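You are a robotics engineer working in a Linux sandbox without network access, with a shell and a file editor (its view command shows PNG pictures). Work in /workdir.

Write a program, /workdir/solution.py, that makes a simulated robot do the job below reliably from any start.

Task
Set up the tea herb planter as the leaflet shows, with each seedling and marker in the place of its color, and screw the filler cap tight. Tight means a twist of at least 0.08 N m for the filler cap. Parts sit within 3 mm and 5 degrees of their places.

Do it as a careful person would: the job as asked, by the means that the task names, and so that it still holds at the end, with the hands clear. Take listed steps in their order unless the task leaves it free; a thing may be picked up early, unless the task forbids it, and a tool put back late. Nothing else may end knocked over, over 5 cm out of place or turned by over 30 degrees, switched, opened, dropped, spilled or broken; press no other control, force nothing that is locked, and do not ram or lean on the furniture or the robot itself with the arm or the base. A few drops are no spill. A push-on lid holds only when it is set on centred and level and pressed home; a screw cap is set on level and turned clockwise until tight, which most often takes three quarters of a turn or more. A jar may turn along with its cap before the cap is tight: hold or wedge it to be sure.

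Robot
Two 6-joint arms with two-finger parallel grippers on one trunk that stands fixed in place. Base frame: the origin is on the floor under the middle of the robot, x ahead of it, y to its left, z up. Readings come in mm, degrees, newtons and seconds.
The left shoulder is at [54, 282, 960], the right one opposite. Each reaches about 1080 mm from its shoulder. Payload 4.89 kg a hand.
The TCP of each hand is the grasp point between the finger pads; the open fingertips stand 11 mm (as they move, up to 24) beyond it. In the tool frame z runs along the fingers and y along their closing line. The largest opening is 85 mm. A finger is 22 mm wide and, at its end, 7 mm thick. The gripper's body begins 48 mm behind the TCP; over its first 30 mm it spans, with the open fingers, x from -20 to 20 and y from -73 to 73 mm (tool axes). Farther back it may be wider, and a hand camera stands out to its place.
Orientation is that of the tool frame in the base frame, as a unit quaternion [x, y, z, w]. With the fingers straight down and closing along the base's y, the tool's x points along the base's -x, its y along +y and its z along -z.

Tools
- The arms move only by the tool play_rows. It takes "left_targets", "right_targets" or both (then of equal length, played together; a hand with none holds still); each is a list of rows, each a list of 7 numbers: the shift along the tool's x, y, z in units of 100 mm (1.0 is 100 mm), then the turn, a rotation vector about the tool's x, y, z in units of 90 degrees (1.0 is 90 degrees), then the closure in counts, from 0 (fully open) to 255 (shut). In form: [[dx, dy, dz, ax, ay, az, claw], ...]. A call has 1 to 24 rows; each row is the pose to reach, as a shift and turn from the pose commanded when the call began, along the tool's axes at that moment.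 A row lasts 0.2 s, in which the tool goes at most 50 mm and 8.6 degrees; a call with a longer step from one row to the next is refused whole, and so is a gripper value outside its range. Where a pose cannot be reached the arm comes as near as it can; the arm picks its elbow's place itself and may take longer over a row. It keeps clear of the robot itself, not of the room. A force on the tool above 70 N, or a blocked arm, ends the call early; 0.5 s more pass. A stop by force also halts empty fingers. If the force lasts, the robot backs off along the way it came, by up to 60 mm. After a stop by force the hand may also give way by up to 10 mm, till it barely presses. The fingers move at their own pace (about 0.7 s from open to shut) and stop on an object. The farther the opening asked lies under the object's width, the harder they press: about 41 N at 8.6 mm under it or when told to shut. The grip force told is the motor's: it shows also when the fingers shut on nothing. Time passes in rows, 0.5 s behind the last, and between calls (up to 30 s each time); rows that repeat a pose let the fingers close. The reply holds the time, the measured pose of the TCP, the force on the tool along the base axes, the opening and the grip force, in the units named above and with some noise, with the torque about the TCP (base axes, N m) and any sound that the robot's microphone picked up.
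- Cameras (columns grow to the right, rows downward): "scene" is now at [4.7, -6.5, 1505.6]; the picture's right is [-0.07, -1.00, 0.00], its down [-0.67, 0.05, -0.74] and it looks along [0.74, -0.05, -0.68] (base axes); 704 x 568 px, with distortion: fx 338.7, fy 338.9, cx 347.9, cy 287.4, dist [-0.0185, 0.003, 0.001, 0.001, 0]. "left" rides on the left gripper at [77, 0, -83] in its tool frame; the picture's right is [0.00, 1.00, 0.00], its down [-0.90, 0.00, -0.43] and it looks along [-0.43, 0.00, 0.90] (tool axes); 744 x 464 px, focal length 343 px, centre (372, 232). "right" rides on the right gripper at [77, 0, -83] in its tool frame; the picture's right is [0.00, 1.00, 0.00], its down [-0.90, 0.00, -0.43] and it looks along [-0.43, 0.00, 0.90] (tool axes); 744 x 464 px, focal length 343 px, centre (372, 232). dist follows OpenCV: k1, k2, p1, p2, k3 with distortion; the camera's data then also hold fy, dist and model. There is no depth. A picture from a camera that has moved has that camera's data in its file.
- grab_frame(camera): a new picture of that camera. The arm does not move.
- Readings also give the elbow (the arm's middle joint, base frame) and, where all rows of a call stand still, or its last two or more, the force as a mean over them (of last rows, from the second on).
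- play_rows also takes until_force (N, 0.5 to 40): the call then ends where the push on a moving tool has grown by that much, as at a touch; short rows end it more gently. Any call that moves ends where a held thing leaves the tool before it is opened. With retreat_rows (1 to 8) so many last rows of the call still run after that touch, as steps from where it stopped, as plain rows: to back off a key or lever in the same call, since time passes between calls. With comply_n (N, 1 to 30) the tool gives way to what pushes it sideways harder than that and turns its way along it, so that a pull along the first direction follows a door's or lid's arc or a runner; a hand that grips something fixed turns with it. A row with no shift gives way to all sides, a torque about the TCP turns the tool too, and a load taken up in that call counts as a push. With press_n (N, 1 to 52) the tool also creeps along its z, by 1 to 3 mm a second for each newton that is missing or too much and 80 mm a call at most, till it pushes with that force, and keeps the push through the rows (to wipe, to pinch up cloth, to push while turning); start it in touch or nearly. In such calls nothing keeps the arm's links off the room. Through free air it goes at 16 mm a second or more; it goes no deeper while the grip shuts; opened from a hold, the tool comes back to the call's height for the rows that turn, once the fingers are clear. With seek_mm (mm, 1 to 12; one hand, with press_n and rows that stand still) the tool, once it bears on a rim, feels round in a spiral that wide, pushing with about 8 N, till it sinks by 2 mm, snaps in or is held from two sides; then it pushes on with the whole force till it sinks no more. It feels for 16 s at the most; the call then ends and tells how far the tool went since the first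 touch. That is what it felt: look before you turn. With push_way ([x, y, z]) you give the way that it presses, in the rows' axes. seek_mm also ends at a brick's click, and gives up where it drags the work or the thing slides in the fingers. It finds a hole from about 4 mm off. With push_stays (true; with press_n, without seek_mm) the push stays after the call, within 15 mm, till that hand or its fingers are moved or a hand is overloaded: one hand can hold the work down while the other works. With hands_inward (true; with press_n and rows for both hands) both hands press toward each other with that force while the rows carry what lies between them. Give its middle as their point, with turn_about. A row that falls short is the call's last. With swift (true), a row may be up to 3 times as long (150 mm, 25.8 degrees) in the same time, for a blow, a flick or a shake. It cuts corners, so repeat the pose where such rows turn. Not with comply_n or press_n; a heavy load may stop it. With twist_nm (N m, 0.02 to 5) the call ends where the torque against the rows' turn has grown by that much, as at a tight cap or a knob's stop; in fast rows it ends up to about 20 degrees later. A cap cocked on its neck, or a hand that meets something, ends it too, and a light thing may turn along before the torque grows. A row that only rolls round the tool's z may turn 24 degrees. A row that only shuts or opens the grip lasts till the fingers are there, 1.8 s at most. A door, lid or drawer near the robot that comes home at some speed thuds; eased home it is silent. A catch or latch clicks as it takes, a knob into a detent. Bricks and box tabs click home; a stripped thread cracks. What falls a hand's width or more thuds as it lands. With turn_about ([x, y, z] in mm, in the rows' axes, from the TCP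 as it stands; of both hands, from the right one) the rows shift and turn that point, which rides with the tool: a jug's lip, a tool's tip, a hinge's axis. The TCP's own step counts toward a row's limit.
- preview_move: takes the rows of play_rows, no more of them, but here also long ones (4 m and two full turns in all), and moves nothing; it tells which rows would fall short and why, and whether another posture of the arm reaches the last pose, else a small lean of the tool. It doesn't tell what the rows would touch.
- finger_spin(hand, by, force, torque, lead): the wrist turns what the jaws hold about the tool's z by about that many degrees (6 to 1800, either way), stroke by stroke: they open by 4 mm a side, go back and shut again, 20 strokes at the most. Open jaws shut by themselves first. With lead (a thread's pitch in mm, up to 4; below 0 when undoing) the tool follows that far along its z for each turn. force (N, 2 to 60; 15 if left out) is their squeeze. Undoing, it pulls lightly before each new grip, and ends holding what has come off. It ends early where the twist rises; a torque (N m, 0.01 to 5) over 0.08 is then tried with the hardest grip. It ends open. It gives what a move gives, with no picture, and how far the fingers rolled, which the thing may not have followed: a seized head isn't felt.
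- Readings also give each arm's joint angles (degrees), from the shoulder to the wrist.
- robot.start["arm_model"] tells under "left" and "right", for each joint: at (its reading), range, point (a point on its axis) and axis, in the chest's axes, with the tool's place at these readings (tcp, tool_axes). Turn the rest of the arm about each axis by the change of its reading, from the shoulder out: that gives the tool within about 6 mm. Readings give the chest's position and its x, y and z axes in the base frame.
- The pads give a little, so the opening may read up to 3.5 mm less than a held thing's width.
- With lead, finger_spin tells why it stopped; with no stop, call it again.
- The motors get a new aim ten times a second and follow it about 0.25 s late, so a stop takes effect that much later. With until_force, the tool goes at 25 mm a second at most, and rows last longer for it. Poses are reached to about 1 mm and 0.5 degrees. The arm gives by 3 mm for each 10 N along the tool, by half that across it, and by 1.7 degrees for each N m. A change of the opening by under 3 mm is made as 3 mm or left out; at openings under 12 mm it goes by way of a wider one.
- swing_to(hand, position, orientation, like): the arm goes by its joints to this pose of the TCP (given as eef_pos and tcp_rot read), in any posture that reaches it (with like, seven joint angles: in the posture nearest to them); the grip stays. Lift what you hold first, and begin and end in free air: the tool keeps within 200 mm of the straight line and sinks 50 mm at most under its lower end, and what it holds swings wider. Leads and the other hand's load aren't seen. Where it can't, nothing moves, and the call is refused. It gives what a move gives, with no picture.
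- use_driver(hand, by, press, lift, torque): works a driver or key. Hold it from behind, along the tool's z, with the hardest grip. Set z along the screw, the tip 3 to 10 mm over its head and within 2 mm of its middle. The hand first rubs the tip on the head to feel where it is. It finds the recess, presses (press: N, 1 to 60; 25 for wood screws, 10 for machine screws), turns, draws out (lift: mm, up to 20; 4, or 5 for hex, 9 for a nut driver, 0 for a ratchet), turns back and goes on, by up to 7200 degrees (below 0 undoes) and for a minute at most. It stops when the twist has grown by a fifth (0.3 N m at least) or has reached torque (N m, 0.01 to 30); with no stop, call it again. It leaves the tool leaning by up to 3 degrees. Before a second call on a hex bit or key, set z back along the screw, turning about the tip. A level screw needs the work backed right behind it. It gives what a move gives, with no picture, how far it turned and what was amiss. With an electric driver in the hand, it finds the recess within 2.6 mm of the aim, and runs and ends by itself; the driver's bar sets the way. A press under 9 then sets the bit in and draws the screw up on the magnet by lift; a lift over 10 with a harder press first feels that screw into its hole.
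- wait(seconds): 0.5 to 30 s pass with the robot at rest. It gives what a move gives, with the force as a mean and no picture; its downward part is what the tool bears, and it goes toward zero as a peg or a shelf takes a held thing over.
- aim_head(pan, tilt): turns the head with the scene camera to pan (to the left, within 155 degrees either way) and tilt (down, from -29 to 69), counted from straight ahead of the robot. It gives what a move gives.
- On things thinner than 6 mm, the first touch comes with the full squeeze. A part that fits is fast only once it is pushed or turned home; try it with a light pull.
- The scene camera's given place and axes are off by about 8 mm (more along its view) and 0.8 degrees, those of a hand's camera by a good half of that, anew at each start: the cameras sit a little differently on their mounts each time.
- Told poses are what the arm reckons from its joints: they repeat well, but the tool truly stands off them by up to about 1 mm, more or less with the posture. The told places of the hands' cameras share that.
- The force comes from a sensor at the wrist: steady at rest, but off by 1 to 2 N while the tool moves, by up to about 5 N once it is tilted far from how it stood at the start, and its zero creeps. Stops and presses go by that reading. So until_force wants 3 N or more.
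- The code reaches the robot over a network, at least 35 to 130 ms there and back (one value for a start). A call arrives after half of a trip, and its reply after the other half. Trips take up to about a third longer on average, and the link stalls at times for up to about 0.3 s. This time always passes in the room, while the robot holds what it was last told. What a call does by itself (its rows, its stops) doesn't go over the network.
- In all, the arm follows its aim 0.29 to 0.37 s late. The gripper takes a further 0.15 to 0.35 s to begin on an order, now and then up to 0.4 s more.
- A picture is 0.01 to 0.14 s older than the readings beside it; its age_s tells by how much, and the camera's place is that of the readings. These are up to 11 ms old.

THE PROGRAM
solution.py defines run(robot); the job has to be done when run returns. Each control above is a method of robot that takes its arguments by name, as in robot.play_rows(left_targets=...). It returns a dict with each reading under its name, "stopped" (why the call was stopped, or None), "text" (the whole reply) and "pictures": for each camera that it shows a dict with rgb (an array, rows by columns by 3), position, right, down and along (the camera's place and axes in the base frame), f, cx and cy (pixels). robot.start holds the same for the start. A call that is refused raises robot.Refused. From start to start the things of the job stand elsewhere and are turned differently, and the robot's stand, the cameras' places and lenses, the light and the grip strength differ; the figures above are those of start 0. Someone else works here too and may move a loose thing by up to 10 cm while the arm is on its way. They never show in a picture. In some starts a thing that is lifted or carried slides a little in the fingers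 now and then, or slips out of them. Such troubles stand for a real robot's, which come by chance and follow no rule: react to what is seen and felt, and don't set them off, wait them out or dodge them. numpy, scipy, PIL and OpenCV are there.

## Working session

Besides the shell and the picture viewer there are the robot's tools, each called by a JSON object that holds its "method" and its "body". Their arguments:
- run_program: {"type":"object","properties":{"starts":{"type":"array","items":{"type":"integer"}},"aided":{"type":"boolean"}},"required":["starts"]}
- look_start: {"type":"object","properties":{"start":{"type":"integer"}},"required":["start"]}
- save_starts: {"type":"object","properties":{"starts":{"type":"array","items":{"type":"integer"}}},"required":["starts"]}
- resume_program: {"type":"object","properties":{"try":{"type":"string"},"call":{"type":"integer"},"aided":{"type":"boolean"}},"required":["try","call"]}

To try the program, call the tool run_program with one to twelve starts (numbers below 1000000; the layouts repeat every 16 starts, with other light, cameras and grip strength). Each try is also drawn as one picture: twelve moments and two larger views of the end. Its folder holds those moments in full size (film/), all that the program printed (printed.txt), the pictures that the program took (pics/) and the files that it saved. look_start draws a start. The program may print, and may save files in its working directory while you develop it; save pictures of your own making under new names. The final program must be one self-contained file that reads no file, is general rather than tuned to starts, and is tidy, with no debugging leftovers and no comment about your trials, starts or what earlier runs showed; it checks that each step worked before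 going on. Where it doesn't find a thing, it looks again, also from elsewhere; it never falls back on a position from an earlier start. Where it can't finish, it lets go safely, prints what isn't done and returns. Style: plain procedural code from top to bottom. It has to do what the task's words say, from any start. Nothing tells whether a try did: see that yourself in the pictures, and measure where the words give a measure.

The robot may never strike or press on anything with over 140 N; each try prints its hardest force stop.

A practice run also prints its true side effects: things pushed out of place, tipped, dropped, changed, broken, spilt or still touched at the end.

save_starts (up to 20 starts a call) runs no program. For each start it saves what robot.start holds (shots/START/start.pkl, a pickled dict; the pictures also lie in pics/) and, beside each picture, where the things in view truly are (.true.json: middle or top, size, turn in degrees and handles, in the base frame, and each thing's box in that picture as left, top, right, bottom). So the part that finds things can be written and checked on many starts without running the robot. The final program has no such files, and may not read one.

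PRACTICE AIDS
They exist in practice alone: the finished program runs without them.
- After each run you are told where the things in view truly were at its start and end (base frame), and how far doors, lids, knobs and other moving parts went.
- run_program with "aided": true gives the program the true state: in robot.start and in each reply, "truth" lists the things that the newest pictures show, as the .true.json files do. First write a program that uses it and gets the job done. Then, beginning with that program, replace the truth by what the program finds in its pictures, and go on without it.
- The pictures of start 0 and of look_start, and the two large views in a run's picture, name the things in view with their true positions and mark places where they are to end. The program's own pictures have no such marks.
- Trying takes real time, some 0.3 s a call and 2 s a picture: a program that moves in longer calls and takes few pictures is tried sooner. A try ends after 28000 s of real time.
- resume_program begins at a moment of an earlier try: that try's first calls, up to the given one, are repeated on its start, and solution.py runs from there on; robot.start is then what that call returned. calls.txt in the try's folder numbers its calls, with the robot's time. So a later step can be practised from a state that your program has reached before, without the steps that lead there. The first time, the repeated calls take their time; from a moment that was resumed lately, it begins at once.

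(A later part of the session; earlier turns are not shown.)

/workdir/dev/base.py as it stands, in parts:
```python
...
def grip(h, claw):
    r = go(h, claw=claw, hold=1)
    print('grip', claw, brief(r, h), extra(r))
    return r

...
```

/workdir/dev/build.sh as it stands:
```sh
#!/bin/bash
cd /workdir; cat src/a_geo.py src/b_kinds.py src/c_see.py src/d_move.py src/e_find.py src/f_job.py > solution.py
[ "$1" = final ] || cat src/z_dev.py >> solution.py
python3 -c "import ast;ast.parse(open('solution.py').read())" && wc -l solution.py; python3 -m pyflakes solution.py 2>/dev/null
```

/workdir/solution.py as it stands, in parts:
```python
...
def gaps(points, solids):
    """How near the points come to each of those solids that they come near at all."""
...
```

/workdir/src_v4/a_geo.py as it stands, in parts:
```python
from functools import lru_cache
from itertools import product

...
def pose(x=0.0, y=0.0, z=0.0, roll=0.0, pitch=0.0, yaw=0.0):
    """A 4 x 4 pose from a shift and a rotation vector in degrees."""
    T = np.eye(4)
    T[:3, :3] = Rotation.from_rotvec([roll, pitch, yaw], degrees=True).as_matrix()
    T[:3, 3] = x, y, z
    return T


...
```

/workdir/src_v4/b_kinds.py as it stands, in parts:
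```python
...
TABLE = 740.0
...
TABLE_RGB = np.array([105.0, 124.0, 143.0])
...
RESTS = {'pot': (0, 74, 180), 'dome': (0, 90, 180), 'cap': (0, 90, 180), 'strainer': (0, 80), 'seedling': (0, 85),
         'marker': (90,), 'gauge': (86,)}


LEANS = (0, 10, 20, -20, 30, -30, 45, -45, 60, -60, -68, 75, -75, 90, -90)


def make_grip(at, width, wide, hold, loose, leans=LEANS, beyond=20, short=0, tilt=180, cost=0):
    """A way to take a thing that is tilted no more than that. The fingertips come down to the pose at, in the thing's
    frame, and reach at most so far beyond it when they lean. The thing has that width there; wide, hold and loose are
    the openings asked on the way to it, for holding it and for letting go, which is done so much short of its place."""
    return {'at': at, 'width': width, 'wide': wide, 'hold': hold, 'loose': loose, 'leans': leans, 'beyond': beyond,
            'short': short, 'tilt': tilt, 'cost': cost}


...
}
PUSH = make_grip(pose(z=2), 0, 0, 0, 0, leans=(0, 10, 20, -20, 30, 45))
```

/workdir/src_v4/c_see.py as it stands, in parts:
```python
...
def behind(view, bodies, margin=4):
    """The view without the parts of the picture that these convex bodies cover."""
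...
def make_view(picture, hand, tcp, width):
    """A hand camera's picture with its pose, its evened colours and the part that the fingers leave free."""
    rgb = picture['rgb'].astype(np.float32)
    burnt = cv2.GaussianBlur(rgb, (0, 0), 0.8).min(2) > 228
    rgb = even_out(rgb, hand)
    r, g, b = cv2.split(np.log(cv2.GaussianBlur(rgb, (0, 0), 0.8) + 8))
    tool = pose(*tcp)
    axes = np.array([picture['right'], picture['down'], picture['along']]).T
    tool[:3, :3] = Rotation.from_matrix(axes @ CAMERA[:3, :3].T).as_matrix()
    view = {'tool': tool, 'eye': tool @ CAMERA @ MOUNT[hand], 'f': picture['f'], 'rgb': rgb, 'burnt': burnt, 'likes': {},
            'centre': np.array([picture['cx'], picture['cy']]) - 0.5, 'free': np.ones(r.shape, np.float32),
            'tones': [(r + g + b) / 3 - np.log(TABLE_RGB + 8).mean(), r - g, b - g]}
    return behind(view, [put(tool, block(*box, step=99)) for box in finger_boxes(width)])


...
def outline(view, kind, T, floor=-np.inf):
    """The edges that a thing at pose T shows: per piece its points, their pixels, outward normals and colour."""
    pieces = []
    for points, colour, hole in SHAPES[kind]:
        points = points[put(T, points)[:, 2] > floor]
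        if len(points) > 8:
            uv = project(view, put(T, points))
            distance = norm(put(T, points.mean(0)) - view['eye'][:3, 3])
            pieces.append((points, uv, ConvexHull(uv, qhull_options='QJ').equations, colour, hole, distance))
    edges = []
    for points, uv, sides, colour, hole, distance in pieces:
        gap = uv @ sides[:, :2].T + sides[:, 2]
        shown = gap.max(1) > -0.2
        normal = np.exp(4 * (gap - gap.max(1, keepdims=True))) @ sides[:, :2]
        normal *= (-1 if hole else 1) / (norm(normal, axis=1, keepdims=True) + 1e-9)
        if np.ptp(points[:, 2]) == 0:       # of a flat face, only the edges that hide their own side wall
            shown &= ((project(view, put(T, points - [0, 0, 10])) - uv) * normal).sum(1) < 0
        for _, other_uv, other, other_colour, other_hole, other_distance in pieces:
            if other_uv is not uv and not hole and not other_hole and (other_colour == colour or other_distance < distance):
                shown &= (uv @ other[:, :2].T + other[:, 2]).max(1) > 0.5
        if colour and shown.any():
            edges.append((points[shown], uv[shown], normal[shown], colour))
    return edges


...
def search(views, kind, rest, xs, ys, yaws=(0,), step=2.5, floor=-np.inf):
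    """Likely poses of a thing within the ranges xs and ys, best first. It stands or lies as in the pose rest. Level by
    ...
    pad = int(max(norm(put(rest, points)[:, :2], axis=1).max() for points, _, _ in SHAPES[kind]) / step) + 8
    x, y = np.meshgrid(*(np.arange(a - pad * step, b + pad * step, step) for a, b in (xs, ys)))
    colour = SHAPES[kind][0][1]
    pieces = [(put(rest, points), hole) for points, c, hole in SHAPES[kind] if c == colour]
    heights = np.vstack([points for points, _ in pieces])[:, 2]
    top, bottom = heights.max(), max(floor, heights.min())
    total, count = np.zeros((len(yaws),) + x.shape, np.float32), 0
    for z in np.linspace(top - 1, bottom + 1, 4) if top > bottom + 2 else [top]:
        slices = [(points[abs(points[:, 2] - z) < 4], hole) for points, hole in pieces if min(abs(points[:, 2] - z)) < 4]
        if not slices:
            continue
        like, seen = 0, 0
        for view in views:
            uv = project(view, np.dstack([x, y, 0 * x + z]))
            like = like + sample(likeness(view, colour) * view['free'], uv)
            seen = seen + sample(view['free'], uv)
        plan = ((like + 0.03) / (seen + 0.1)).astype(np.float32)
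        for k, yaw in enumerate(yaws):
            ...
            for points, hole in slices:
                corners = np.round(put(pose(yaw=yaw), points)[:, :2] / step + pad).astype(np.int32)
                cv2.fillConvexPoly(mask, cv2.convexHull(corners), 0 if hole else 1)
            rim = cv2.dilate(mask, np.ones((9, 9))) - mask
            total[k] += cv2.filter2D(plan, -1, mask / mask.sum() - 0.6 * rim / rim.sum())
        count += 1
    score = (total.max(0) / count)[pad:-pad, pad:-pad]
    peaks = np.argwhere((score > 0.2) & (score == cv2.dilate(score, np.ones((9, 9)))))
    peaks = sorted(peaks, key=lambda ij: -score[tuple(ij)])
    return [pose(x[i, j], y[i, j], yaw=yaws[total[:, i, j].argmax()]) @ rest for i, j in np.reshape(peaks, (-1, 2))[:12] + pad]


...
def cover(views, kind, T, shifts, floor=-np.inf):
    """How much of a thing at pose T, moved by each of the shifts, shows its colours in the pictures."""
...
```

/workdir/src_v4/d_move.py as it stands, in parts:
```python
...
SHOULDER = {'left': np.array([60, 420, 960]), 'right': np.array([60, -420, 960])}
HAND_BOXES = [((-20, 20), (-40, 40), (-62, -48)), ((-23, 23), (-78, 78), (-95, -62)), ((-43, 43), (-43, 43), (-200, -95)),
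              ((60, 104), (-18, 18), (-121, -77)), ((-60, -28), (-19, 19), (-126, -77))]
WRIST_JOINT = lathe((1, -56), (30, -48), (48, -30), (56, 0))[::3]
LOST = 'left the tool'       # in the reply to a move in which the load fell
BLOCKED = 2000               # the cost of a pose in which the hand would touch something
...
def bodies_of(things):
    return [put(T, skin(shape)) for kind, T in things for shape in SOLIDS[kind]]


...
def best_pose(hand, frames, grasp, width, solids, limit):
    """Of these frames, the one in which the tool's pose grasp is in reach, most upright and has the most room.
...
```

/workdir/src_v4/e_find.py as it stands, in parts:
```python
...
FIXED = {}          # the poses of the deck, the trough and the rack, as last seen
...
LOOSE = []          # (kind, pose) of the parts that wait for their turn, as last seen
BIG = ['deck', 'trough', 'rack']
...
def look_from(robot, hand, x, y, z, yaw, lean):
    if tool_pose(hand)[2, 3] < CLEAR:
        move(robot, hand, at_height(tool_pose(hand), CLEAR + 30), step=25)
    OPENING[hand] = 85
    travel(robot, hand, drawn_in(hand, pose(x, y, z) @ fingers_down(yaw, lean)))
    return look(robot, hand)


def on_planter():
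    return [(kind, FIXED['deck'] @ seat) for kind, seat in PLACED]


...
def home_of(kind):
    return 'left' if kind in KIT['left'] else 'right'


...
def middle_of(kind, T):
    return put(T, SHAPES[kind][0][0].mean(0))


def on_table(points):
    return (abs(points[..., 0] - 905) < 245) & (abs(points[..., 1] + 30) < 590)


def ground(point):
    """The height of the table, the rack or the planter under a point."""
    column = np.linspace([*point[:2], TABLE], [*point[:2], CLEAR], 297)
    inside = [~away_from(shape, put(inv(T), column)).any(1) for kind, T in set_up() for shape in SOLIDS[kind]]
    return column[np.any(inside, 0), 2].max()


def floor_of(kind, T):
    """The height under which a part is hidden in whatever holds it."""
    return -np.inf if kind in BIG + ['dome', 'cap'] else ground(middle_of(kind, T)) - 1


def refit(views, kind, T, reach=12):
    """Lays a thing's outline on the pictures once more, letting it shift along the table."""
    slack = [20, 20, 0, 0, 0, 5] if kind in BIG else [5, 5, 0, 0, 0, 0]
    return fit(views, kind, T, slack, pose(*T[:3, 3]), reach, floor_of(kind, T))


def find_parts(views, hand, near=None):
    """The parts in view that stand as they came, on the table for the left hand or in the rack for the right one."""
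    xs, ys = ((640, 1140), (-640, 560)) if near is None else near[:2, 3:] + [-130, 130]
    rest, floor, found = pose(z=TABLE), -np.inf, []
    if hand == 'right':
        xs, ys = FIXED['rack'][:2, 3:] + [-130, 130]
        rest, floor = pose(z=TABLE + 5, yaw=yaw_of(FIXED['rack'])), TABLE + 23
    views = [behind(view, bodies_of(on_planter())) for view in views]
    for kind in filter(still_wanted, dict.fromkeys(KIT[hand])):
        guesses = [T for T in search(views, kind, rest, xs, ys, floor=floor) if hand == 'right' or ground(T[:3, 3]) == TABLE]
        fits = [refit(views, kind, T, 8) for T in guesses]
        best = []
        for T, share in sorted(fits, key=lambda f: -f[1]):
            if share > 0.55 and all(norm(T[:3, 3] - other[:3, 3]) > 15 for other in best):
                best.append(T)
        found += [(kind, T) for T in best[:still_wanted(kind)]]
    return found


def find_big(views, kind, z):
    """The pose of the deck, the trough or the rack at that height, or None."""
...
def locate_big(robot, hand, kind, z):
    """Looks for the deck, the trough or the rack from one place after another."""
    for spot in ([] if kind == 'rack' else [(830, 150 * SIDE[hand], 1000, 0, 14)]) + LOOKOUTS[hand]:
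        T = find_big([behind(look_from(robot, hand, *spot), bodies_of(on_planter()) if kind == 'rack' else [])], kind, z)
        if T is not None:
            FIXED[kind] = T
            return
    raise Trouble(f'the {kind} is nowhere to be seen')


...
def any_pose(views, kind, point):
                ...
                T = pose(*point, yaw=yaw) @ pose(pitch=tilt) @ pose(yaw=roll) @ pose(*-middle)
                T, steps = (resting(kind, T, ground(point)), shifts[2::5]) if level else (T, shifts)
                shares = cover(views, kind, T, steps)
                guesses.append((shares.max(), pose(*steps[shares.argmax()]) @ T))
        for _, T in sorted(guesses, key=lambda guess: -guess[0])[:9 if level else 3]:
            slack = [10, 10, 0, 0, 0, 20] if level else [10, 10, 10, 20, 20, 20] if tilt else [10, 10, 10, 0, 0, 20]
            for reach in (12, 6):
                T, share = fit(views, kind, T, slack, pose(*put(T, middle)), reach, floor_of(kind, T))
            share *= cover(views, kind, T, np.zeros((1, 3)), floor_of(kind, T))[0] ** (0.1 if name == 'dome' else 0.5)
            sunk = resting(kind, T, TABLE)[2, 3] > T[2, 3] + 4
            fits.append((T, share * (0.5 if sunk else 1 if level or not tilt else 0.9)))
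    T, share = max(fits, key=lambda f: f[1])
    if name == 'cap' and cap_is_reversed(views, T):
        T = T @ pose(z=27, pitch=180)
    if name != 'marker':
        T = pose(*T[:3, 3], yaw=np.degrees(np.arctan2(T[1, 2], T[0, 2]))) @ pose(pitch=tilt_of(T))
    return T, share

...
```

```bash
cd /workdir; cat src/f_job.py; cat src/z_dev.py
```

```text
# ---------------------------------------------------------------- taking and setting down

HOLDING = {}         # the grip of each hand that has something in it
NUDGES = [(0, 0), (1.3, 0), (-1.3, 0), (0, 1.3), (0, -1.3), (2.6, 0), (-2.6, 0)]


def grip_pose(grip, lean):
    """The tool's pose in the frame of the thing that it holds."""
    c, s = np.cos(np.radians(lean)), np.sin(np.radians(lean))
    pad = pose(-np.sign(s) * max(0, 8 * abs(s) + 11 * c - grip['beyond']), 0, 8 * c + 11 * abs(s))
    return grip['at'] @ pad @ fingers_down(0, lean) @ pose(z=8 - tip_depth(grip['width']))


def plan_move(hand, kind, T, goals=None):
    """The best way for a hand to take a thing at T and to bring it to one of the goals, if it has any. Or None."""
    name = kind.split()[-1]
    turns = [pose(yaw=yaw) for yaw in ([0] if name in BIG + ['marker'] else range(-180, 180, 15))]
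    starts, ends = [T @ turn for turn in turns], [goal @ turn for goal in goals or [] for turn in turns]
    solids = obstacles([(k, U) for k, U in set_up() + LOOSE if k != kind or k not in BIG])
    limit, plan = BLOCKED, None
    for grip in GRIPS[name]:
        for lean in grip['leans'] if tilt_of(T) <= grip['tilt'] else []:
            grasp, left = grip_pose(grip, lean), limit - grip['cost']
            cost, start = best_pose(hand, starts, grasp, grip['wide'], solids, left)
            if start is not None:
                more, goal = (0, start) if goals is None else best_pose(hand, ends, grasp, grip['loose'], solids, left - cost)
                if goal is not None:
                    limit = grip['cost'] + cost + more
                    plan = {'hand': hand, 'kind': kind, 'grip': grip, 'grasp': grasp, 'start': start, 'goal': goal}
    return plan


def plan_for_either(hand, kind, T, goals=None):
    return plan_move(hand, kind, T, goals) or plan_move(OTHER[hand], kind, T, goals)


def free_spots(T):
    """Some bare places on the table, first those near a pose and in easy reach."""
    spots = []
    places = [(x, y) for x in range(740, 921, 20) for y in range(-520, 481, 20)]
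    for spot in sorted(places, key=lambda xy: norm(xy - T[:2, 3]) + xy[0]):
        if len(spots) < 10 and all(norm(spot - other[:2, 3]) > 70 for other in spots) and is_bare(spot, 55):
            spots.append(pose(*spot, TABLE))
    return spots


def next_move(hand, kind, T, seat):
    """A part goes to its seat if it can. If not, it is stood or laid where it can be taken on from. None if no grip
    will do."""
    name = kind.split()[-1]
    stands, upright = 0 in RESTS[name], tilt_of(T) < 15
    sides = [pose(), pose(yaw=180)] if name == 'marker' else [pose()]
    seats = [FIXED['deck'] @ seat @ side for side in sides]
    plan = plan_for_either(hand, kind, T, seats[:1] if upright else seats) if upright or not stands else None
    if plan is not None:
        return dict(plan, to_seat=True)
    if plan_for_either(hand, kind, T) is None:
        return None
    spots = [spot for spot in free_spots(T) if not stands or plan_for_either(hand, kind, spot, seats)]
    plan = plan_for_either(hand, kind, T, spots) if stands else None
    for spot in spots:
        if plan is None:
            lying = [resting(kind, spot @ pose(yaw=yaw) @ pose(pitch=RESTS[name][stands]) @ side @ pose(z=-25), TABLE)
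                     for yaw in range(30, 360, 60) for side in sides]
            lying = [U for U in lying if plan_for_either(hand, kind, U, [spot] if stands else seats)]
            plan = plan_for_either(hand, kind, T, lying)
    return plan and dict(plan, to_seat=False)


def pushes(kind, T):
    """The shifts that leave a part clear of the other things, first those that take it into the open and near."""
    body = np.vstack(bodies_of([(kind, T)]))
    walls = [wall for wall in obstacles(set_up() + LOOSE) if wall[3][2] > body[:, 2].min() + 22]
    choices = []
    for shift in (put(pose(yaw=yaw), [length, 0, 0]) for yaw in range(0, 360, 15) for length in (35, 70)):
        end = body.mean(0) + shift
        if min(gaps(body + k * shift, walls).min() for k in (0.4, 0.7, 1)) > 0 and on_table(end + [-50, 0, 0]):
            room = min(norm(away_from(shape, put(inv(U), end))) for shape, U, _, _ in walls)
            choices.append((min(room, 70) - max(end[0] - 860, 0) / 2, shift))
    return [shift for _, shift in sorted(choices, key=lambda choice: -choice[0])]


def plan_push(kind, T):
    """A hand, the pose of its shut fingers beside a part, and the shift with which they push it into the open."""
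    body = np.vstack(bodies_of([(kind, T)]))
    middle = body.mean(0)
    for shift, gap in product(pushes(kind, T), (17, 32)):
        along = shift / norm(shift)
        in_line = body[abs(np.cross(body - middle, along)[:, 2]) < 14]
        start = middle - (((middle - in_line) @ along).max() + gap) * along
        shift = shift + (gap - 11) * along
        frames = [pose(*start[:2], body[:, 2].min(), yaw=yaw) for yaw in range(-180, 180, 15)]
        swept = [(k, pose(*-part * shift) @ U) for k, U in set_up() + LOOSE for part in (0, 0.25, 0.5, 0.75, 1)]
        solids = obstacles(swept + [(kind, T)])
        for hand, lean in product(SIDE, PUSH['leans']):
            grasp = grip_pose(PUSH, lean)
            frame = best_pose(hand, frames, grasp, 0, solids, BLOCKED)[1]
            if frame is not None and reachable(hand, pose(*shift) @ frame @ grasp):
                return hand, frame @ grasp, shift
    raise Trouble(f'there is no way to take the {kind} where it is')


def push_aside(robot, kind, T):
    """Pushes a part that no grip can take into the open. Returns where it should be then."""
    hand, tool, shift = plan_push(kind, T)
    park(robot, OTHER[hand])
    set_fingers(robot, hand, 0)
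    travel(robot, hand, pose(z=55) @ tool)
    if not move(robot, hand, tool, step=5, until_force=4):
        move(robot, hand, pose(*shift) @ tool, step=4, until_force=4)
        move(robot, hand, pose(*-8 * shift / norm(shift)) @ tool_pose(hand))
    move(robot, hand, at_height(tool_pose(hand), CLEAR + 30), step=15)
    return pose(*shift) @ T


def take(robot, plan):
    """Grips a thing if it is still where it was. Returns its pose in the tool's frame, or None."""
    hand, kind, grip, grasp = plan['hand'], plan['kind'], plan['grip'], plan['grasp']
    if tool_pose(hand)[2, 3] < CLEAR:
        move(robot, hand, at_height(tool_pose(hand), CLEAR + 30), step=25)
    set_fingers(robot, hand, grip['wide'])
    travel(robot, hand, pose(z=55) @ plan['start'] @ grasp)
    view = look(robot, hand)
    T, share = refit([in_the_clear(view, middle_of(kind, plan['start']))], kind, plan['start'], 8)
    if share < 0.5:
        return None
    home = hand if kind in BIG else home_of(kind)
    LOOSE.extend([(k, U) for k, U in find_parts([view], home, T)
                  if all(norm(U[:2, 3] - V[:2, 3]) > 12 for _, V in LOOSE) and norm(U[:2, 3] - middle_of(kind, T)[:2]) > 45])
    tool = T @ grasp
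    if gaps(hand_points(hand, tool, grip['wide']), obstacles(LOOSE)).min() < 0.5:
        return None
    settle(robot, hand, pose(*55 * ([0, 0, 1] - tool[2, 1] * tool[:3, 1])) @ tool)
    if not move(robot, hand, tool, step=5, until_force=4):
        HOLDING[hand] = grip
        if -2.2 < set_fingers(robot, hand, grip['hold']) - grip['width'] < 3:
            held = inv(tool_pose(hand)) @ T
            return pose(y=-(held @ grip['at'])[1, 3]) @ held
    let_go(robot, hand, grip['wide'])
    return None


def let_go(robot, hand, width):
    set_fingers(robot, hand, width)
    HOLDING.pop(hand, None)
    move(robot, hand, pose(z=60) @ tool_pose(hand), step=12)


def feels(hand):
    """Whether the fingers are still held apart by what they took."""
    return hand in HOLDING and READINGS[hand + '_grip_width'] > HOLDING[hand]['width'] - 2.2


def unseen(kind):
    """Stand-ins for the parts that were not seen, apart from one of this kind, so that a load is carried over them."""
    missing = {home_of(k) for k in KIT['left'] + KIT['right']
               if still_wanted(k) > sum(other == k for other, _ in LOOSE) + (k == kind)}
    return [('table', pose(z=TABLE + 53)) if side == 'left' else ('rack', pose(z=88) @ FIXED['rack']) for side in missing]


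def bring(robot, plan, held):
    """Carries a part over its goal, and measures the deck there. Returns the goal, or None if the part was lost."""
    hand, kind, goal = plan['hand'], plan['kind'], plan['goal']
    load = np.vstack(bodies_of([(kind, held)]))
    for _ in range(4):
        if carry(robot, hand, goal @ inv(held), load, obstacles(set_up() + LOOSE + unseen(kind))) or not feels(hand):
            return None
        view = look(robot, hand)
        T = view['tool'] @ held
        if 'seedling' in kind and cover([view], kind, T, np.zeros((1, 3)), middle_of(kind, T)[2] - 8)[0] < 0.25:
            return None
        if not plan['to_seat'] or view['tool'][2, 2] > -0.5:     # a level hand sees the deck badly
            return goal
        before = FIXED['deck']
        moved = None if locate_deck(view, [(kind, T)]) else find_big([view], 'deck', TABLE + 80)
        if moved is not None:
            FIXED['deck'], FIXED['trough'] = moved, moved @ pose(z=-80)
        goal = FIXED['deck'] @ inv(before) @ goal
        if norm((goal - T)[:2, 3]) < 6:
            return goal
    return None


def lower(robot, hand, tool, offsets):
    """Feels its way down to a pose, trying beside it where it is held up. Returns whether it got there."""
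    above = tool_pose(hand)[2, 3]
    for dx, dy in offsets:
        goal = pose(dx, dy, HOLDING[hand]['short']) @ tool
        move(robot, hand, at_height(tool_pose(hand), above), step=10)
        settle(robot, hand, at_height(goal, above))
        stopped = move(robot, hand, goal, step=2, until_force=4)
        if LOST in stopped or not feels(hand) or tool_pose(hand)[2, 3] < goal[2, 3] + 8:
            if stopped:         # nothing is let go under pressure
                move(robot, hand, pose(z=2.5) @ tool_pose(hand))
            return True
    return False


def sits(view, kind, T):
    """Whether the picture shows a part at that pose. A dome shows its outline faintly, but it veils its black pot."""
    seen, share = refit([view], kind, T, 6)
    if kind == 'dome':
        return share > 0.35 and cover([view], 'pot', T @ pose(z=-42.5), np.zeros((1, 3)), T[2, 3] + 2)[0] < 0.07
    return share > 0.5 and norm((seen - T)[:3, 3]) < 2.6 and not (kind == 'cap' and cap_is_reversed([view], seen))


def make_move(robot, plan):
    """Takes a part and sets it down as planned. Returns where it should be now, and whether it is seen in its seat."""
    hand = plan['hand']
    park(robot, OTHER[hand])
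    held = take(robot, plan)
    if held is None:
        return plan['start'], False
    goal = bring(robot, plan, held)
    down = goal is not None and lower(robot, hand, goal @ inv(held), NUDGES if plan['to_seat'] else NUDGES[:1])
    if goal is not None and plan['to_seat'] and not down:
        if bring(robot, dict(plan, goal=plan['start'], to_seat=False), held) is not None:
            lower(robot, hand, plan['start'] @ inv(held), NUDGES)
    T = tool_pose(hand) @ held
    let_go(robot, hand, plan['grip']['loose'])
    return T, down and plan['to_seat'] and sits(look(robot, hand), plan['kind'], goal)


def place(robot, kind, seat):
    """Brings one part of a kind to its seat on the deck, and goes after it if it is moved or falls on the way."""
    hand = home_of(kind)
    survey(robot, hand, kind)
    ways = [(norm((FIXED['deck'] @ seat - T)[:2, 3]), n) for n, (k, T) in enumerate(LOOSE) if k == kind]
    if ways:
        T = LOOSE.pop(min(ways)[1])[1]
    else:
        hand, T = hunt(robot, hand, kind, [])
    for _ in range(10):
        if norm((FIXED['deck'] @ seat - T)[:3, 3]) < 2.6 and tilt_of(T) < 6:
            break
        plan = next_move(hand, kind, T, seat)
        left_at, seated = (push_aside(robot, kind, T), False) if plan is None else make_move(robot, plan)
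        if seated:
            break
        hand, T = hunt(robot, hand, kind, [middle_of(kind, left_at), middle_of(kind, T)])
    else:
        raise Trouble(f'the {kind} does not get into its place')
    PLACED.append((kind, seat))


def clear_hands(robot):
    """Sets down whatever a hand still holds, and takes both hands away."""
    for hand in ('right', 'left'):
        try:
            if hand in HOLDING:
                move(robot, hand, at_height(tool_pose(hand), TABLE + 40), step=4, until_force=4)
                let_go(robot, hand, HOLDING[hand]['wide'])
            park(robot, hand)
        except (Trouble, robot.Refused) as trouble:
            print(f'The {hand} hand is not clear: {trouble}')


def place_all(robot, parts):
    """Places the parts of one step. One that can't be got at has another turn when the others are out of the way."""
    for_later = []
    for kind, seat in parts:
        try:
            place(robot, kind, seat)
        except Trouble:
            clear_hands(robot)
            for_later.append((kind, seat))
    for kind, seat in for_later:
        place(robot, kind, seat)


# ---------------------------------------------------------------- the steps

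def slide_path(start, end):
    """Poses of the trough on its way between the other things."""
    points = np.vstack(bodies_of(LOOSE + [('rack', FIXED['rack'])]))[:, :2]
    path = []
    for k in np.linspace(0, 1, 11)[1:]:
        x, y = start[:2, 3] + k * (end[:2, 3] - start[:2, 3])
        yaw = yaw_of(start) + min(1, 1.5 * k) * (yaw_of(end) - yaw_of(start))
        choices = []
        for dy in range(-40, 41, 4):
            for turn in (0, -3, 3, -6, 6):
                T = pose(x, y + dy, TABLE, yaw=yaw + turn)
                gap = (abs((points - T[:2, 3]) @ T[:2, :2]) - [65, 180]).max(1).min()
                jump = norm((put(T, [-63, 150, 0]) - put((path or [start])[-1], [-63, 150, 0]))[1:])
                choices.append((max(0, 14 - gap) ** 2 + abs(dy) / 10 + abs(turn) / 2 + jump / 8, len(choices), T))
        path.append(min(choices)[2])
    return path


def make_room_for_handle(robot):
    """Draws the deck forward by its handle's ends, where the trough stands too near for a grip on its faces."""
    tool = FIXED['deck'] @ pose(51, 0, 6 + tip_depth(70)) @ fingers_down(0)
    set_fingers(robot, 'right', 85)
    travel(robot, 'right', pose(z=50) @ tool)
    if not move(robot, 'right', tool, step=5, until_force=4):
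        set_fingers(robot, 'right', 66)
        move(robot, 'right', pose(-18) @ tool, step=5)
        FIXED['deck'] = pose(-18) @ FIXED['deck']
    let_go(robot, 'right', 85)


def grab(robot, hand, kind):
    """Grips the deck or the trough, following it if it has been moved. Returns its pose in the tool's frame."""
    for _ in range(4):
        plan = plan_move(hand, kind, FIXED[kind])
        if plan is None and kind == 'deck':
            make_room_for_handle(robot)
            plan = plan_move(hand, kind, FIXED[kind])
        held = None if plan is None else take(robot, plan)
        if held is not None:
            return held
        if kind == 'deck':
            find_fallen_deck(robot)
        else:
            locate_big(robot, hand, kind, TABLE)
    raise Trouble(f'the {kind} could not be taken')


def draw_trough(robot, goal):
    """The left hand slides the trough along the table by its wall."""
    held = grab(robot, 'left', 'trough')
    start = tool_pose('left') @ held
    move(robot, 'left', *[at_height(T, start[2, 3]) @ inv(held) for T in slide_path(start, goal)], step=12)
    FIXED['trough'] = tool_pose('left') @ held
    let_go(robot, 'left', HOLDING['left']['loose'])


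def lift_deck(robot, goal):
    """The right hand holds the deck above the trough's goal, a little aside. Returns its pose in the tool's frame."""
    park(robot, 'left')
    held = grab(robot, 'right', 'deck')
    tool = slide_path(FIXED['trough'], goal)[-1] @ pose(0, -65, 80 + 36) @ inv(held)
    move(robot, 'right', at_height(tool_pose('right'), max(tool[2, 3], tool_pose('right')[2, 3] + 25)), tool, step=12)
    FIXED['deck'] = tool_pose('right') @ held
    return held


def seat_deck(robot, held):
    """The right hand lowers the deck onto the trough while the left one watches. Returns whether it sits there."""
    trough = FIXED['trough']
    travel(robot, 'left', trough @ pose(31, 168, 240) @ fingers_down(0, -10))
    move(robot, 'right', trough @ pose(10, -70, 80 + 36) @ inv(held), step=15)
    FIXED['deck'] = tool_pose('right') @ held
    view = behind(look(robot, 'left'), bodies_of([('deck', FIXED['deck'])]), 6)
    trough, share = fit([view], 'trough', trough, [5, 5, 0.5, 0, 0, 2])
    if not feels('right'):
        return False
    if share < 0.5:
        locate_big(robot, 'left', 'trough', TABLE)
        return False
    goal = trough @ pose(z=80 + 14)
    settle(robot, 'right', goal @ inv(held))
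    FIXED['deck'] = fit([look(robot, 'left')], 'deck', goal, [5, 5, 5, 2, 1, 2])[0]
    tool = goal @ inv(FIXED['deck']) @ tool_pose('right')
    for dx, dy in NUDGES:
        settle(robot, 'right', pose(dx, dy) @ tool)
        move(robot, 'right', pose(dx, dy, -15) @ tool, step=1.5, until_force=5)
        down = tool[2, 3] - tool_pose('right')[2, 3] > 11 and feels('right')
        if down or not feels('right'):
            break
    let_go(robot, 'right', HOLDING['right']['loose'])
    FIXED['deck'] = trough @ pose(z=80)
    park(robot, 'right')
    return down and locate_deck(look(robot, 'left'))


def put_deck_on(robot):
    """The trough stands too far off for the work to come: one hand lifts the deck, the other draws the trough
    into its place, and the deck goes on it there."""
    goal = pose(max(FIXED['deck'][0, 3], 765), FIXED['deck'][1, 3], TABLE, yaw=yaw_of(FIXED['deck']))
    held = lift_deck(robot, goal)
    for _ in range(10):
        if not feels('right'):
            HOLDING.pop('right', None)
            find_fallen_deck(robot)
            held = lift_deck(robot, goal)
        elif FIXED['trough'][0, 3] > goal[0, 3] + 15:
            draw_trough(robot, goal)
        elif seat_deck(robot, held):
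            return
    raise Trouble('the deck does not get onto the trough')


def spin_cap(robot):
    """Turns the cap till it is tight. Returns how far it went, or 0 if it did not get tight."""
    turned = 0
    for _ in range(2):
        READINGS.update(robot.finger_spin(hand='right', by=900, force=20, torque=0.16, lead=3))
        turned += abs(READINGS['fingers rolled'])
        if 'torque asked' in (READINGS['stopped'] or ''):
            return turned
    return 0


def screw_cap_tight(robot):
    """The left hand holds the planter down while the right one turns the cap."""
    park(robot, 'right')
    set_fingers(robot, 'left', 0)
    press = FIXED['deck'] @ pose(-18, 102, tip_depth(0)) @ fingers_down(-90)
    travel(robot, 'left', pose(z=4) @ press)
    play(robot, 'left', [tool_pose('left')] * 8, press_n=15, push_stays=True)
    set_fingers(robot, 'right', 58)
    grip = pose(*NECK, 21 + tip_depth(45)) @ fingers_down(0)
    travel(robot, 'right', FIXED['deck'] @ pose(z=70) @ grip)
    locate_deck(look(robot, 'right'))
    settle(robot, 'right', FIXED['deck'] @ pose(z=25) @ grip)
    move(robot, 'right', FIXED['deck'] @ grip, step=4, until_force=4)
    turned = spin_cap(robot)
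    if turned < 270:
        raise Trouble('the cap does not get tight')
    PLACED[-1] = ('cap', pose(*NECK, 4.5))
    let_go(robot, 'right', 58)
    look(robot, 'right')
    park(robot, 'right')


def get_ready(robot):
    """Finds the deck, the trough, the rack and the parts round them, and how the hands' cameras sit."""
    study_deck(robot, 'right')
    locate_big(robot, 'right', 'trough', TABLE)
    locate_big(robot, 'right', 'rack', TABLE)
    survey(robot, 'right', 'gauge')
    study_deck(robot, 'left')
    survey(robot, 'left', 'pot')


def run(robot):
    READINGS.update(robot.start)
    try:
        get_ready(robot)
        put_deck_on(robot)
        place_all(robot, [('strainer', pose(*NECK, -16))])
        place_all(robot, [('cap', pose(*NECK, 9))])
        screw_cap_tight(robot)
        place_all(robot, [('pot', pose(8, y, -40)) for y in ROWS[::-1]])
        place_all(robot, [(herb + ' seedling', pose(8, y, -36)) for herb, y in zip(HERBS, ROWS)])
        place_all(robot, [('dome', pose(8, y, 2.5)) for y in ROWS[::-1]])
        place_all(robot, [(herb + ' marker', pose(-44, y, -22)) for herb, y in zip(HERBS, ROWS)]
                  + [('gauge', pose(*GAUGE_HOLE, -61.5))])
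    except (Trouble, robot.Refused) as trouble:
        left_out = [kind for kind in dict.fromkeys(KIT['left'] + KIT['right']) if still_wanted(kind)]
        print(f'Not done: {trouble}. Not in place: {", ".join(left_out)}.')
    clear_hands(robot)


# ================= development hooks =================
import re, sys, pickle, time, traceback
np.set_printoptions(precision=1, suppress=True, linewidth=160)
DEV = dict(log=[], lines=[], drop={}, rng=np.random.default_rng(), notes=[], t0=0)
def dev(*a):
    DEV['lines'].append(f"{READINGS.get('clock', 0):6.1f} " + ' '.join(str(x) for x in a))
def note(*a):
    dev('NOTE', *a); DEV['notes'].append(f"{READINGS.get('clock', 0):.0f}s " + ' '.join(str(x) for x in a))
def P6(T): return np.r_[T[:3, 3], turn_of(T)]
def P5(T): return np.r_[T[:3, 3], tilt_of(T), np.degrees(np.arctan2(T[1, 2], T[0, 2]))].round().astype(int)
def short(x):
    if isinstance(x, np.ndarray) and x.shape == (4, 4): return str(P6(x))
    if isinstance(x, (float, np.floating)): return f'{x:.2f}'
    if isinstance(x, (tuple, list)): return '(' + ' '.join(short(y) for y in x[:9]) + ')'
    return str(x)[:60]
def look(robot, hand):
    r = robot.grab_frame(camera=hand); picture = r['pictures'][hand]
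    f = sys._getframe(1); names = []; loc = f.f_locals
    while f and f.f_code.co_name != 'run':
        names.append(f.f_code.co_name + (':' + f.f_locals['kind'] if isinstance(f.f_locals.get('kind'), str) else '')); f = f.f_back
    DEV['log'].append(dict(n=len(DEV['log']), tag=[n for n in names if not n.startswith(('look_', 'wrapped', '<'))][0].replace('make_move', 'place:' + loc.get('plan', {}).get('kind', '') if isinstance(loc.get('plan'), dict) else ''), hand=hand, pic={k: v for k, v in picture.items() if k != 'rgb'},
        read={k: v for k, v in READINGS.items() if k.startswith(hand) or k == 'clock'}, truth=r.get('truth'), mount=MOUNT[hand], held=loc.get('held'), plan=loc.get('plan'), goal=loc.get('goal'),
        fixed=dict(FIXED), placed=list(PLACED), loose=list(LOOSE)))
    dev('look', DEV['log'][-1]['n'], hand, DEV['log'][-1]['tag'], 'w', READINGS[hand + '_grip_width'], 'gf', READINGS[hand + '_grip_force'])
    return make_view(picture, hand, READINGS[hand + '_eef_pos'], READINGS[hand + '_grip_width'])
def trace(name, show):
    fn = globals()[name]
    def wrapped(*a, **k):
        r = fn(*a, **k)
        s = show(a, k, r)
        if s: dev(name, s)
        return r
    globals()[name] = wrapped
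def caller(): return sys._getframe(3).f_code.co_name
trace('play', lambda a, k, r: (r or k) and f"{a[1]} {list(k)} z {READINGS[a[1] + '_eef_pos'][2]} of {a[2][-1][2, 3]:.1f} F {READINGS[a[1] + '_contact_force']} {(r or '')[:60]}")
trace('play', lambda a, k, r: r and LOST in r and note('fell', a[1], READINGS[a[1] + '_eef_pos']))
trace('set_fingers', lambda a, k, r: f"{a[1]} {a[2]} -> {r} gf {READINGS[a[1] + '_grip_force']}")
trace('calibrate', lambda a, k, r: f"{a[0]} {short(r)} {short(MOUNT[a[0]])}")
trace('next_move', lambda a, k, r: f"{a[1]} at {P5(a[2])} " + ('none' if r is None else f"{r['hand']} w{r['grip']['width']} {yaw_and_lean(r['hand'], r['start'] @ r['grasp'])} -> {P5(r['goal'])} {yaw_and_lean(r['hand'], r['goal'] @ r['grasp'])}"))
trace('plan_push', lambda a, k, r: note('push', r[0], yaw_and_lean(r[0], r[1]).round(), r[2][:2].round()))
trace('locate_deck', lambda a, k, r: f"{r} {short(FIXED['deck'])}")
trace('take', lambda a, k, r: f"{a[1]['kind']} {short(r)}" if r is not None else note('not taken', a[1]['kind']))
trace('sits', lambda a, k, r: not r and note('does not sit', a[1]))
trace('lower', lambda a, k, r: not r and note('stuck'))
trace('survey', lambda a, k, r: ' '.join(f"{k[:3]}{k.split()[-1][0]}{T[0,3]:.0f},{T[1,3]:.0f}" for k, T in LOOSE if k in KIT[a[1]]))
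trace('refit', lambda a, k, r: caller() in ('take', 'sits') and f"{caller()} {a[1]} share {r[1]:.2f} moved {(r[0] - a[2])[:3, 3]}")
trace('fit', lambda a, k, r: caller() in ('locate_deck', 'seat_deck') and f"{a[1]} share {r[1]:.2f} moved {short(inv(a[2]) @ r[0])}")
trace('cover', lambda a, k, r: caller() == 'bring' and f"{r[0]:.2f}")
trace('colour_spots', lambda a, k, r: short(r))
trace('any_pose', lambda a, k, r: f"{a[1]} point {a[2]} -> {P5(r[0])} {r[1]:.2f}")
trace('hunt', lambda a, k, r: note('found', a[2], P5(r[1])))
trace('spin_cap', lambda a, k, r: f"{r} z {READINGS['right_eef_pos'][2]}")
trace('find_fallen_deck', lambda a, k, r: note('deck at', P6(FIXED['deck'])))
real_carry, real_move = carry, move
def carry(robot, hand, tool, load, solids):
    kind = sys._getframe(1).f_locals['kind']; name = kind.split()[-1]
    if not DEV['drop'].get(name) or DEV.get('dropped') == len(PLACED) or not sys._getframe(1).f_locals['plan']['to_seat']:
        return real_carry(robot, hand, tool, load, solids)
    DEV['drop'][name] -= 1; DEV['dropped'] = len(PLACED)
    def dropping(robot, hand, *stops, **k):
        globals()['move'] = real_move
        pts = np.array([tool_pose(hand)[:3, 3]] + [T[:3, 3] for T in stops]); s = np.cumsum(norm(np.diff(pts, axis=0), axis=1))
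        at = DEV['rng'].uniform(0.15, 1) * s[-1]; n = int(np.searchsorted(s, at))
        end = pose(*(pts[n] - pts[n + 1]) * (s[n] - at) / max(norm(pts[n] - pts[n + 1]), 1e-6)) @ stops[n]
        real_move(robot, hand, *stops[:n], end, **k)
        grip = HOLDING[hand]; OPENING[hand] = grip['width'] + 8
        v = pts[n + 1] - pts[n]; v = v / max(norm(v), 1e-6) * min(DEV['rng'].uniform(2, 16), (s[-1] - at) / 3); v[2] = max(v[2], 0)
        play(robot, hand, [pose(*k * v + np.r_[DEV['rng'].normal(0, 1, 2), 0]) @ end for k in (1, 2, 3)])
        set_fingers(robot, hand, grip['hold'])
        note('DROP', kind, put(end, load)[load[:, 2].argmax()].round().astype(int))
        return LOST
    globals()['move'] = dropping
    return real_carry(robot, hand, tool, load, solids)
real_run = run
def run(robot):
    t0 = time.process_time()
    try:
        real_run(robot)
    except Exception:
        print(traceback.format_exc()[-900:])
    pickle.dump(DEV['log'], open('log.pkl', 'wb')); open('trace.txt', 'w').write('\n'.join(DEV['lines']) + '\n')
    print('placed', len(PLACED), 'cpu', round(time.process_time() - t0), re.sub(r'\s+', ' ', '; '.join(DEV['notes'])).replace('[ ', '['))
```

```bash
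cd /workdir; cp -r src src_v4; dev/build.sh final; awk 'length>120{print FILENAME": "FNR": "length}' src/[a-f]*.py
```

```text
1375 solution.py
src/c_see.py: 68: 121
src/c_see.py: 101: 124
src/c_see.py: 171: 121
src/c_see.py: 191: 127
src/d_move.py: 10: 122
src/e_find.py: 77: 125
src/e_find.py: 101: 121
src/e_find.py: 273: 121
src/f_job.py: 28: 126
src/f_job.py: 131: 125
src/f_job.py: 160: 122
```

```bash
cd /workdir; cat > dev/tidy1.py <<'EOF'
import re
def sub(path, old, new):
    s = open(path).read()
    assert s.count(old) == 1, (path, old, s.count(old))
    open(path, 'w').write(s.replace(old, new))
sub('src/a_geo.py', "from functools import lru_cache\n", '''"""Sets up the tea herb planter in the leaflet's order: deck, strainer, filler cap, pots, seedlings, domes, markers
and gauge.

Things are found by laying their outlines on the hand cameras' pictures. Each part is looked at just before it is
gripped and again once it is set down; one that was moved or has slipped is sought and taken again. Lengths are in mm,
angles in degrees, and poses are 4 x 4 matrices in the base frame unless said otherwise.
"""
from functools import lru_cache
''')
sub('src/b_kinds.py', "PUSH = make_grip(pose(z=2), 0, 0, 0, 0, leans=(0, 10, 20, -20, 30, 45))",
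    "PUSH = make_grip(pose(z=2), 0, 0, 0, 0, leans=(0, 10, 20, -20, 30, 45))      # shut fingers, just off the ground")
sub('src/b_kinds.py', """         'marker': (90,), 'gauge': (86,)}


LEANS = (0, 10, 20, -20, 30, -30, 45, -45, 60, -60, -68, 75, -75, 90, -90)
""", """         'marker': (90,), 'gauge': (86,)}

# How far from the upright the hand may lean when it takes a part.
LEANS = (0, 10, 20, -20, 30, -30, 45, -45, 60, -60, -68, 75, -75, 90, -90)
""")
sub('src/c_see.py', """'f': picture['f'], 'rgb': rgb, 'burnt': burnt, 'likes': {},
            'centre': np.array([picture['cx'], picture['cy']]) - 0.5, 'free': np.ones(r.shape, np.float32),
            'tones': [(r + g + b) / 3 - np.log(TABLE_RGB + 8).mean(), r - g, b - g]}""",
"""'f': picture['f'], 'rgb': rgb, 'burnt': burnt,
            'centre': np.array([picture['cx'], picture['cy']]) - 0.5, 'free': np.ones(r.shape, np.float32),
            'tones': [(r + g + b) / 3 - np.log(TABLE_RGB + 8).mean(), r - g, b - g], 'likes': {}}""")
sub('src/c_see.py', """            if other_uv is not uv and not hole and not other_hole and (other_colour == colour or other_distance < distance):
""", """            hides = other_colour == colour or other_distance < distance
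            if hides and other_uv is not uv and not hole and not other_hole:
""")
sub('src/c_see.py', """        slices = [(points[abs(points[:, 2] - z) < 4], hole) for points, hole in pieces if min(abs(points[:, 2] - z)) < 4]
""", """        slices = [(points[abs(points[:, 2] - z) < 4], hole) for points, hole in pieces]
        slices = [(points, hole) for points, hole in slices if len(points)]
""")
sub('src/c_see.py', """    peaks = sorted(peaks, key=lambda ij: -score[tuple(ij)])
    return [pose(x[i, j], y[i, j], yaw=yaws[total[:, i, j].argmax()]) @ rest for i, j in np.reshape(peaks, (-1, 2))[:12] + pad]
""", """    peaks = np.reshape(sorted(peaks, key=lambda ij: -score[tuple(ij)]), (-1, 2))[:12] + pad
    return [pose(x[i, j], y[i, j], yaw=yaws[total[:, i, j].argmax()]) @ rest for i, j in peaks]
""")
sub('src/d_move.py', """HAND_BOXES = [((-20, 20), (-40, 40), (-62, -48)), ((-23, 23), (-78, 78), (-95, -62)), ((-43, 43), (-43, 43), (-200, -95)),
              ((60, 104), (-18, 18), (-121, -77)), ((-60, -28), (-19, 19), (-126, -77))]
""", """HAND_BOXES = [((-20, 20), (-40, 40), (-62, -48)), ((-23, 23), (-78, 78), (-95, -62)),
              ((-43, 43), (-43, 43), (-200, -95)), ((60, 104), (-18, 18), (-121, -77)),
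              ((-60, -28), (-19, 19), (-126, -77))]
""")
sub('src/e_find.py', """        guesses = [T for T in search(views, kind, rest, xs, ys, floor=floor) if hand == 'right' or ground(T[:3, 3]) == TABLE]
        fits = [refit(views, kind, T, 8) for T in guesses]
""", """        guesses = search(views, kind, rest, xs, ys, floor=floor)
        fits = [refit(views, kind, T, 8) for T in guesses if hand == 'right' or ground(T[:3, 3]) == TABLE]
""")
sub('src/e_find.py', """        T = find_big([behind(look_from(robot, hand, *spot), bodies_of(on_planter()) if kind == 'rack' else [])], kind, z)
""", """        view = look_from(robot, hand, *spot)
        T = find_big([behind(view, bodies_of(on_planter() if kind == 'rack' else []))], kind, z)
""")
sub('src/e_find.py', """            share *= cover(views, kind, T, np.zeros((1, 3)), floor_of(kind, T))[0] ** (0.1 if name == 'dome' else 0.5)
""", """            share *= cover(views, kind, T, np.zeros((1, 3)), floor_of(kind, T))[0] ** (0.1 if name == 'dome' else 0.5)
""") if False else None
sub('src/f_job.py', """                more, goal = (0, start) if goals is None else best_pose(hand, ends, grasp, grip['loose'], solids, left - cost)
""", """                more, goal = 0, start
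                if goals is not None:
                    more, goal = best_pose(hand, ends, grasp, grip['loose'], solids, left - cost)
""")
sub('src/f_job.py', """    home = hand if kind in BIG else home_of(kind)
    LOOSE.extend([(k, U) for k, U in find_parts([view], home, T)
                  if all(norm(U[:2, 3] - V[:2, 3]) > 12 for _, V in LOOSE) and norm(U[:2, 3] - middle_of(kind, T)[:2]) > 45])
""", """    around = [(k, U) for k, U in find_parts([view], hand if kind in BIG else home_of(kind), T)
              if norm(U[:2, 3] - middle_of(kind, T)[:2]) > 45]
    LOOSE.extend([(k, U) for k, U in around if all(norm(U[:2, 3] - V[:2, 3]) > 12 for _, V in LOOSE)])
""")
sub('src/f_job.py', """    return [('table', pose(z=TABLE + 53)) if side == 'left' else ('rack', pose(z=88) @ FIXED['rack']) for side in missing]
""", """    stand_ins = {'left': ('table', pose(z=TABLE + 53)), 'right': ('rack', pose(z=88) @ FIXED['rack'])}
    return [stand_ins[side] for side in missing]
""")
EOF
python3 dev/tidy1.py; dev/build.sh final; awk 'length>120{print FILENAME": "FNR": "$0}' src/[a-f]*.py
```

```text
1389 solution.py
src/e_find.py: 274:     """Finds a part that has fallen or been moved, however it lies: first round these points, then all over the table."""
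```

```bash
cd /workdir; cat > dev/tidy2.py <<'EOF'
def sub(path, old, new):
    s = open(path).read()
    assert s.count(old) == 1, (path, old, s.count(old))
    open(path, 'w').write(s.replace(old, new))
sub('src/e_find.py', '''"""Finds a part that has fallen or been moved, however it lies: first round these points, then all over the table."""''',
 '''"""Finds a part that has fallen or been moved, however it lies: round these points, then all over the table."""''')
sub('src/f_job.py', '''    """The shifts that leave a part clear of the other things, first those that take it into the open and near."""
''', '''    """The shifts that leave a part clear of the other things and don't send it over an edge, first those that take
    it into the open and near."""
''')
sub('src/f_job.py', '''        if min(gaps(body + k * shift, walls).min() for k in (0.4, 0.7, 1)) > 0 and on_table(end + [-50, 0, 0]):
''', '''        stays_up = on_table(end + [-50, 0, 0]) and ground(end + 0.3 * shift) > body[:, 2].min() - 35
        if stays_up and min(gaps(body + k * shift, walls).min() for k in (0.4, 0.7, 1)) > 0:
''')
EOF
python3 dev/tidy2.py; dev/build.sh final; awk 'length>120{print FILENAME": "FNR": "$0}' src/[a-f]*.py; grep -n -i "trial\|start [0-9]\|earlier\|debug" solution.py
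```

```text
1391 solution.py
```

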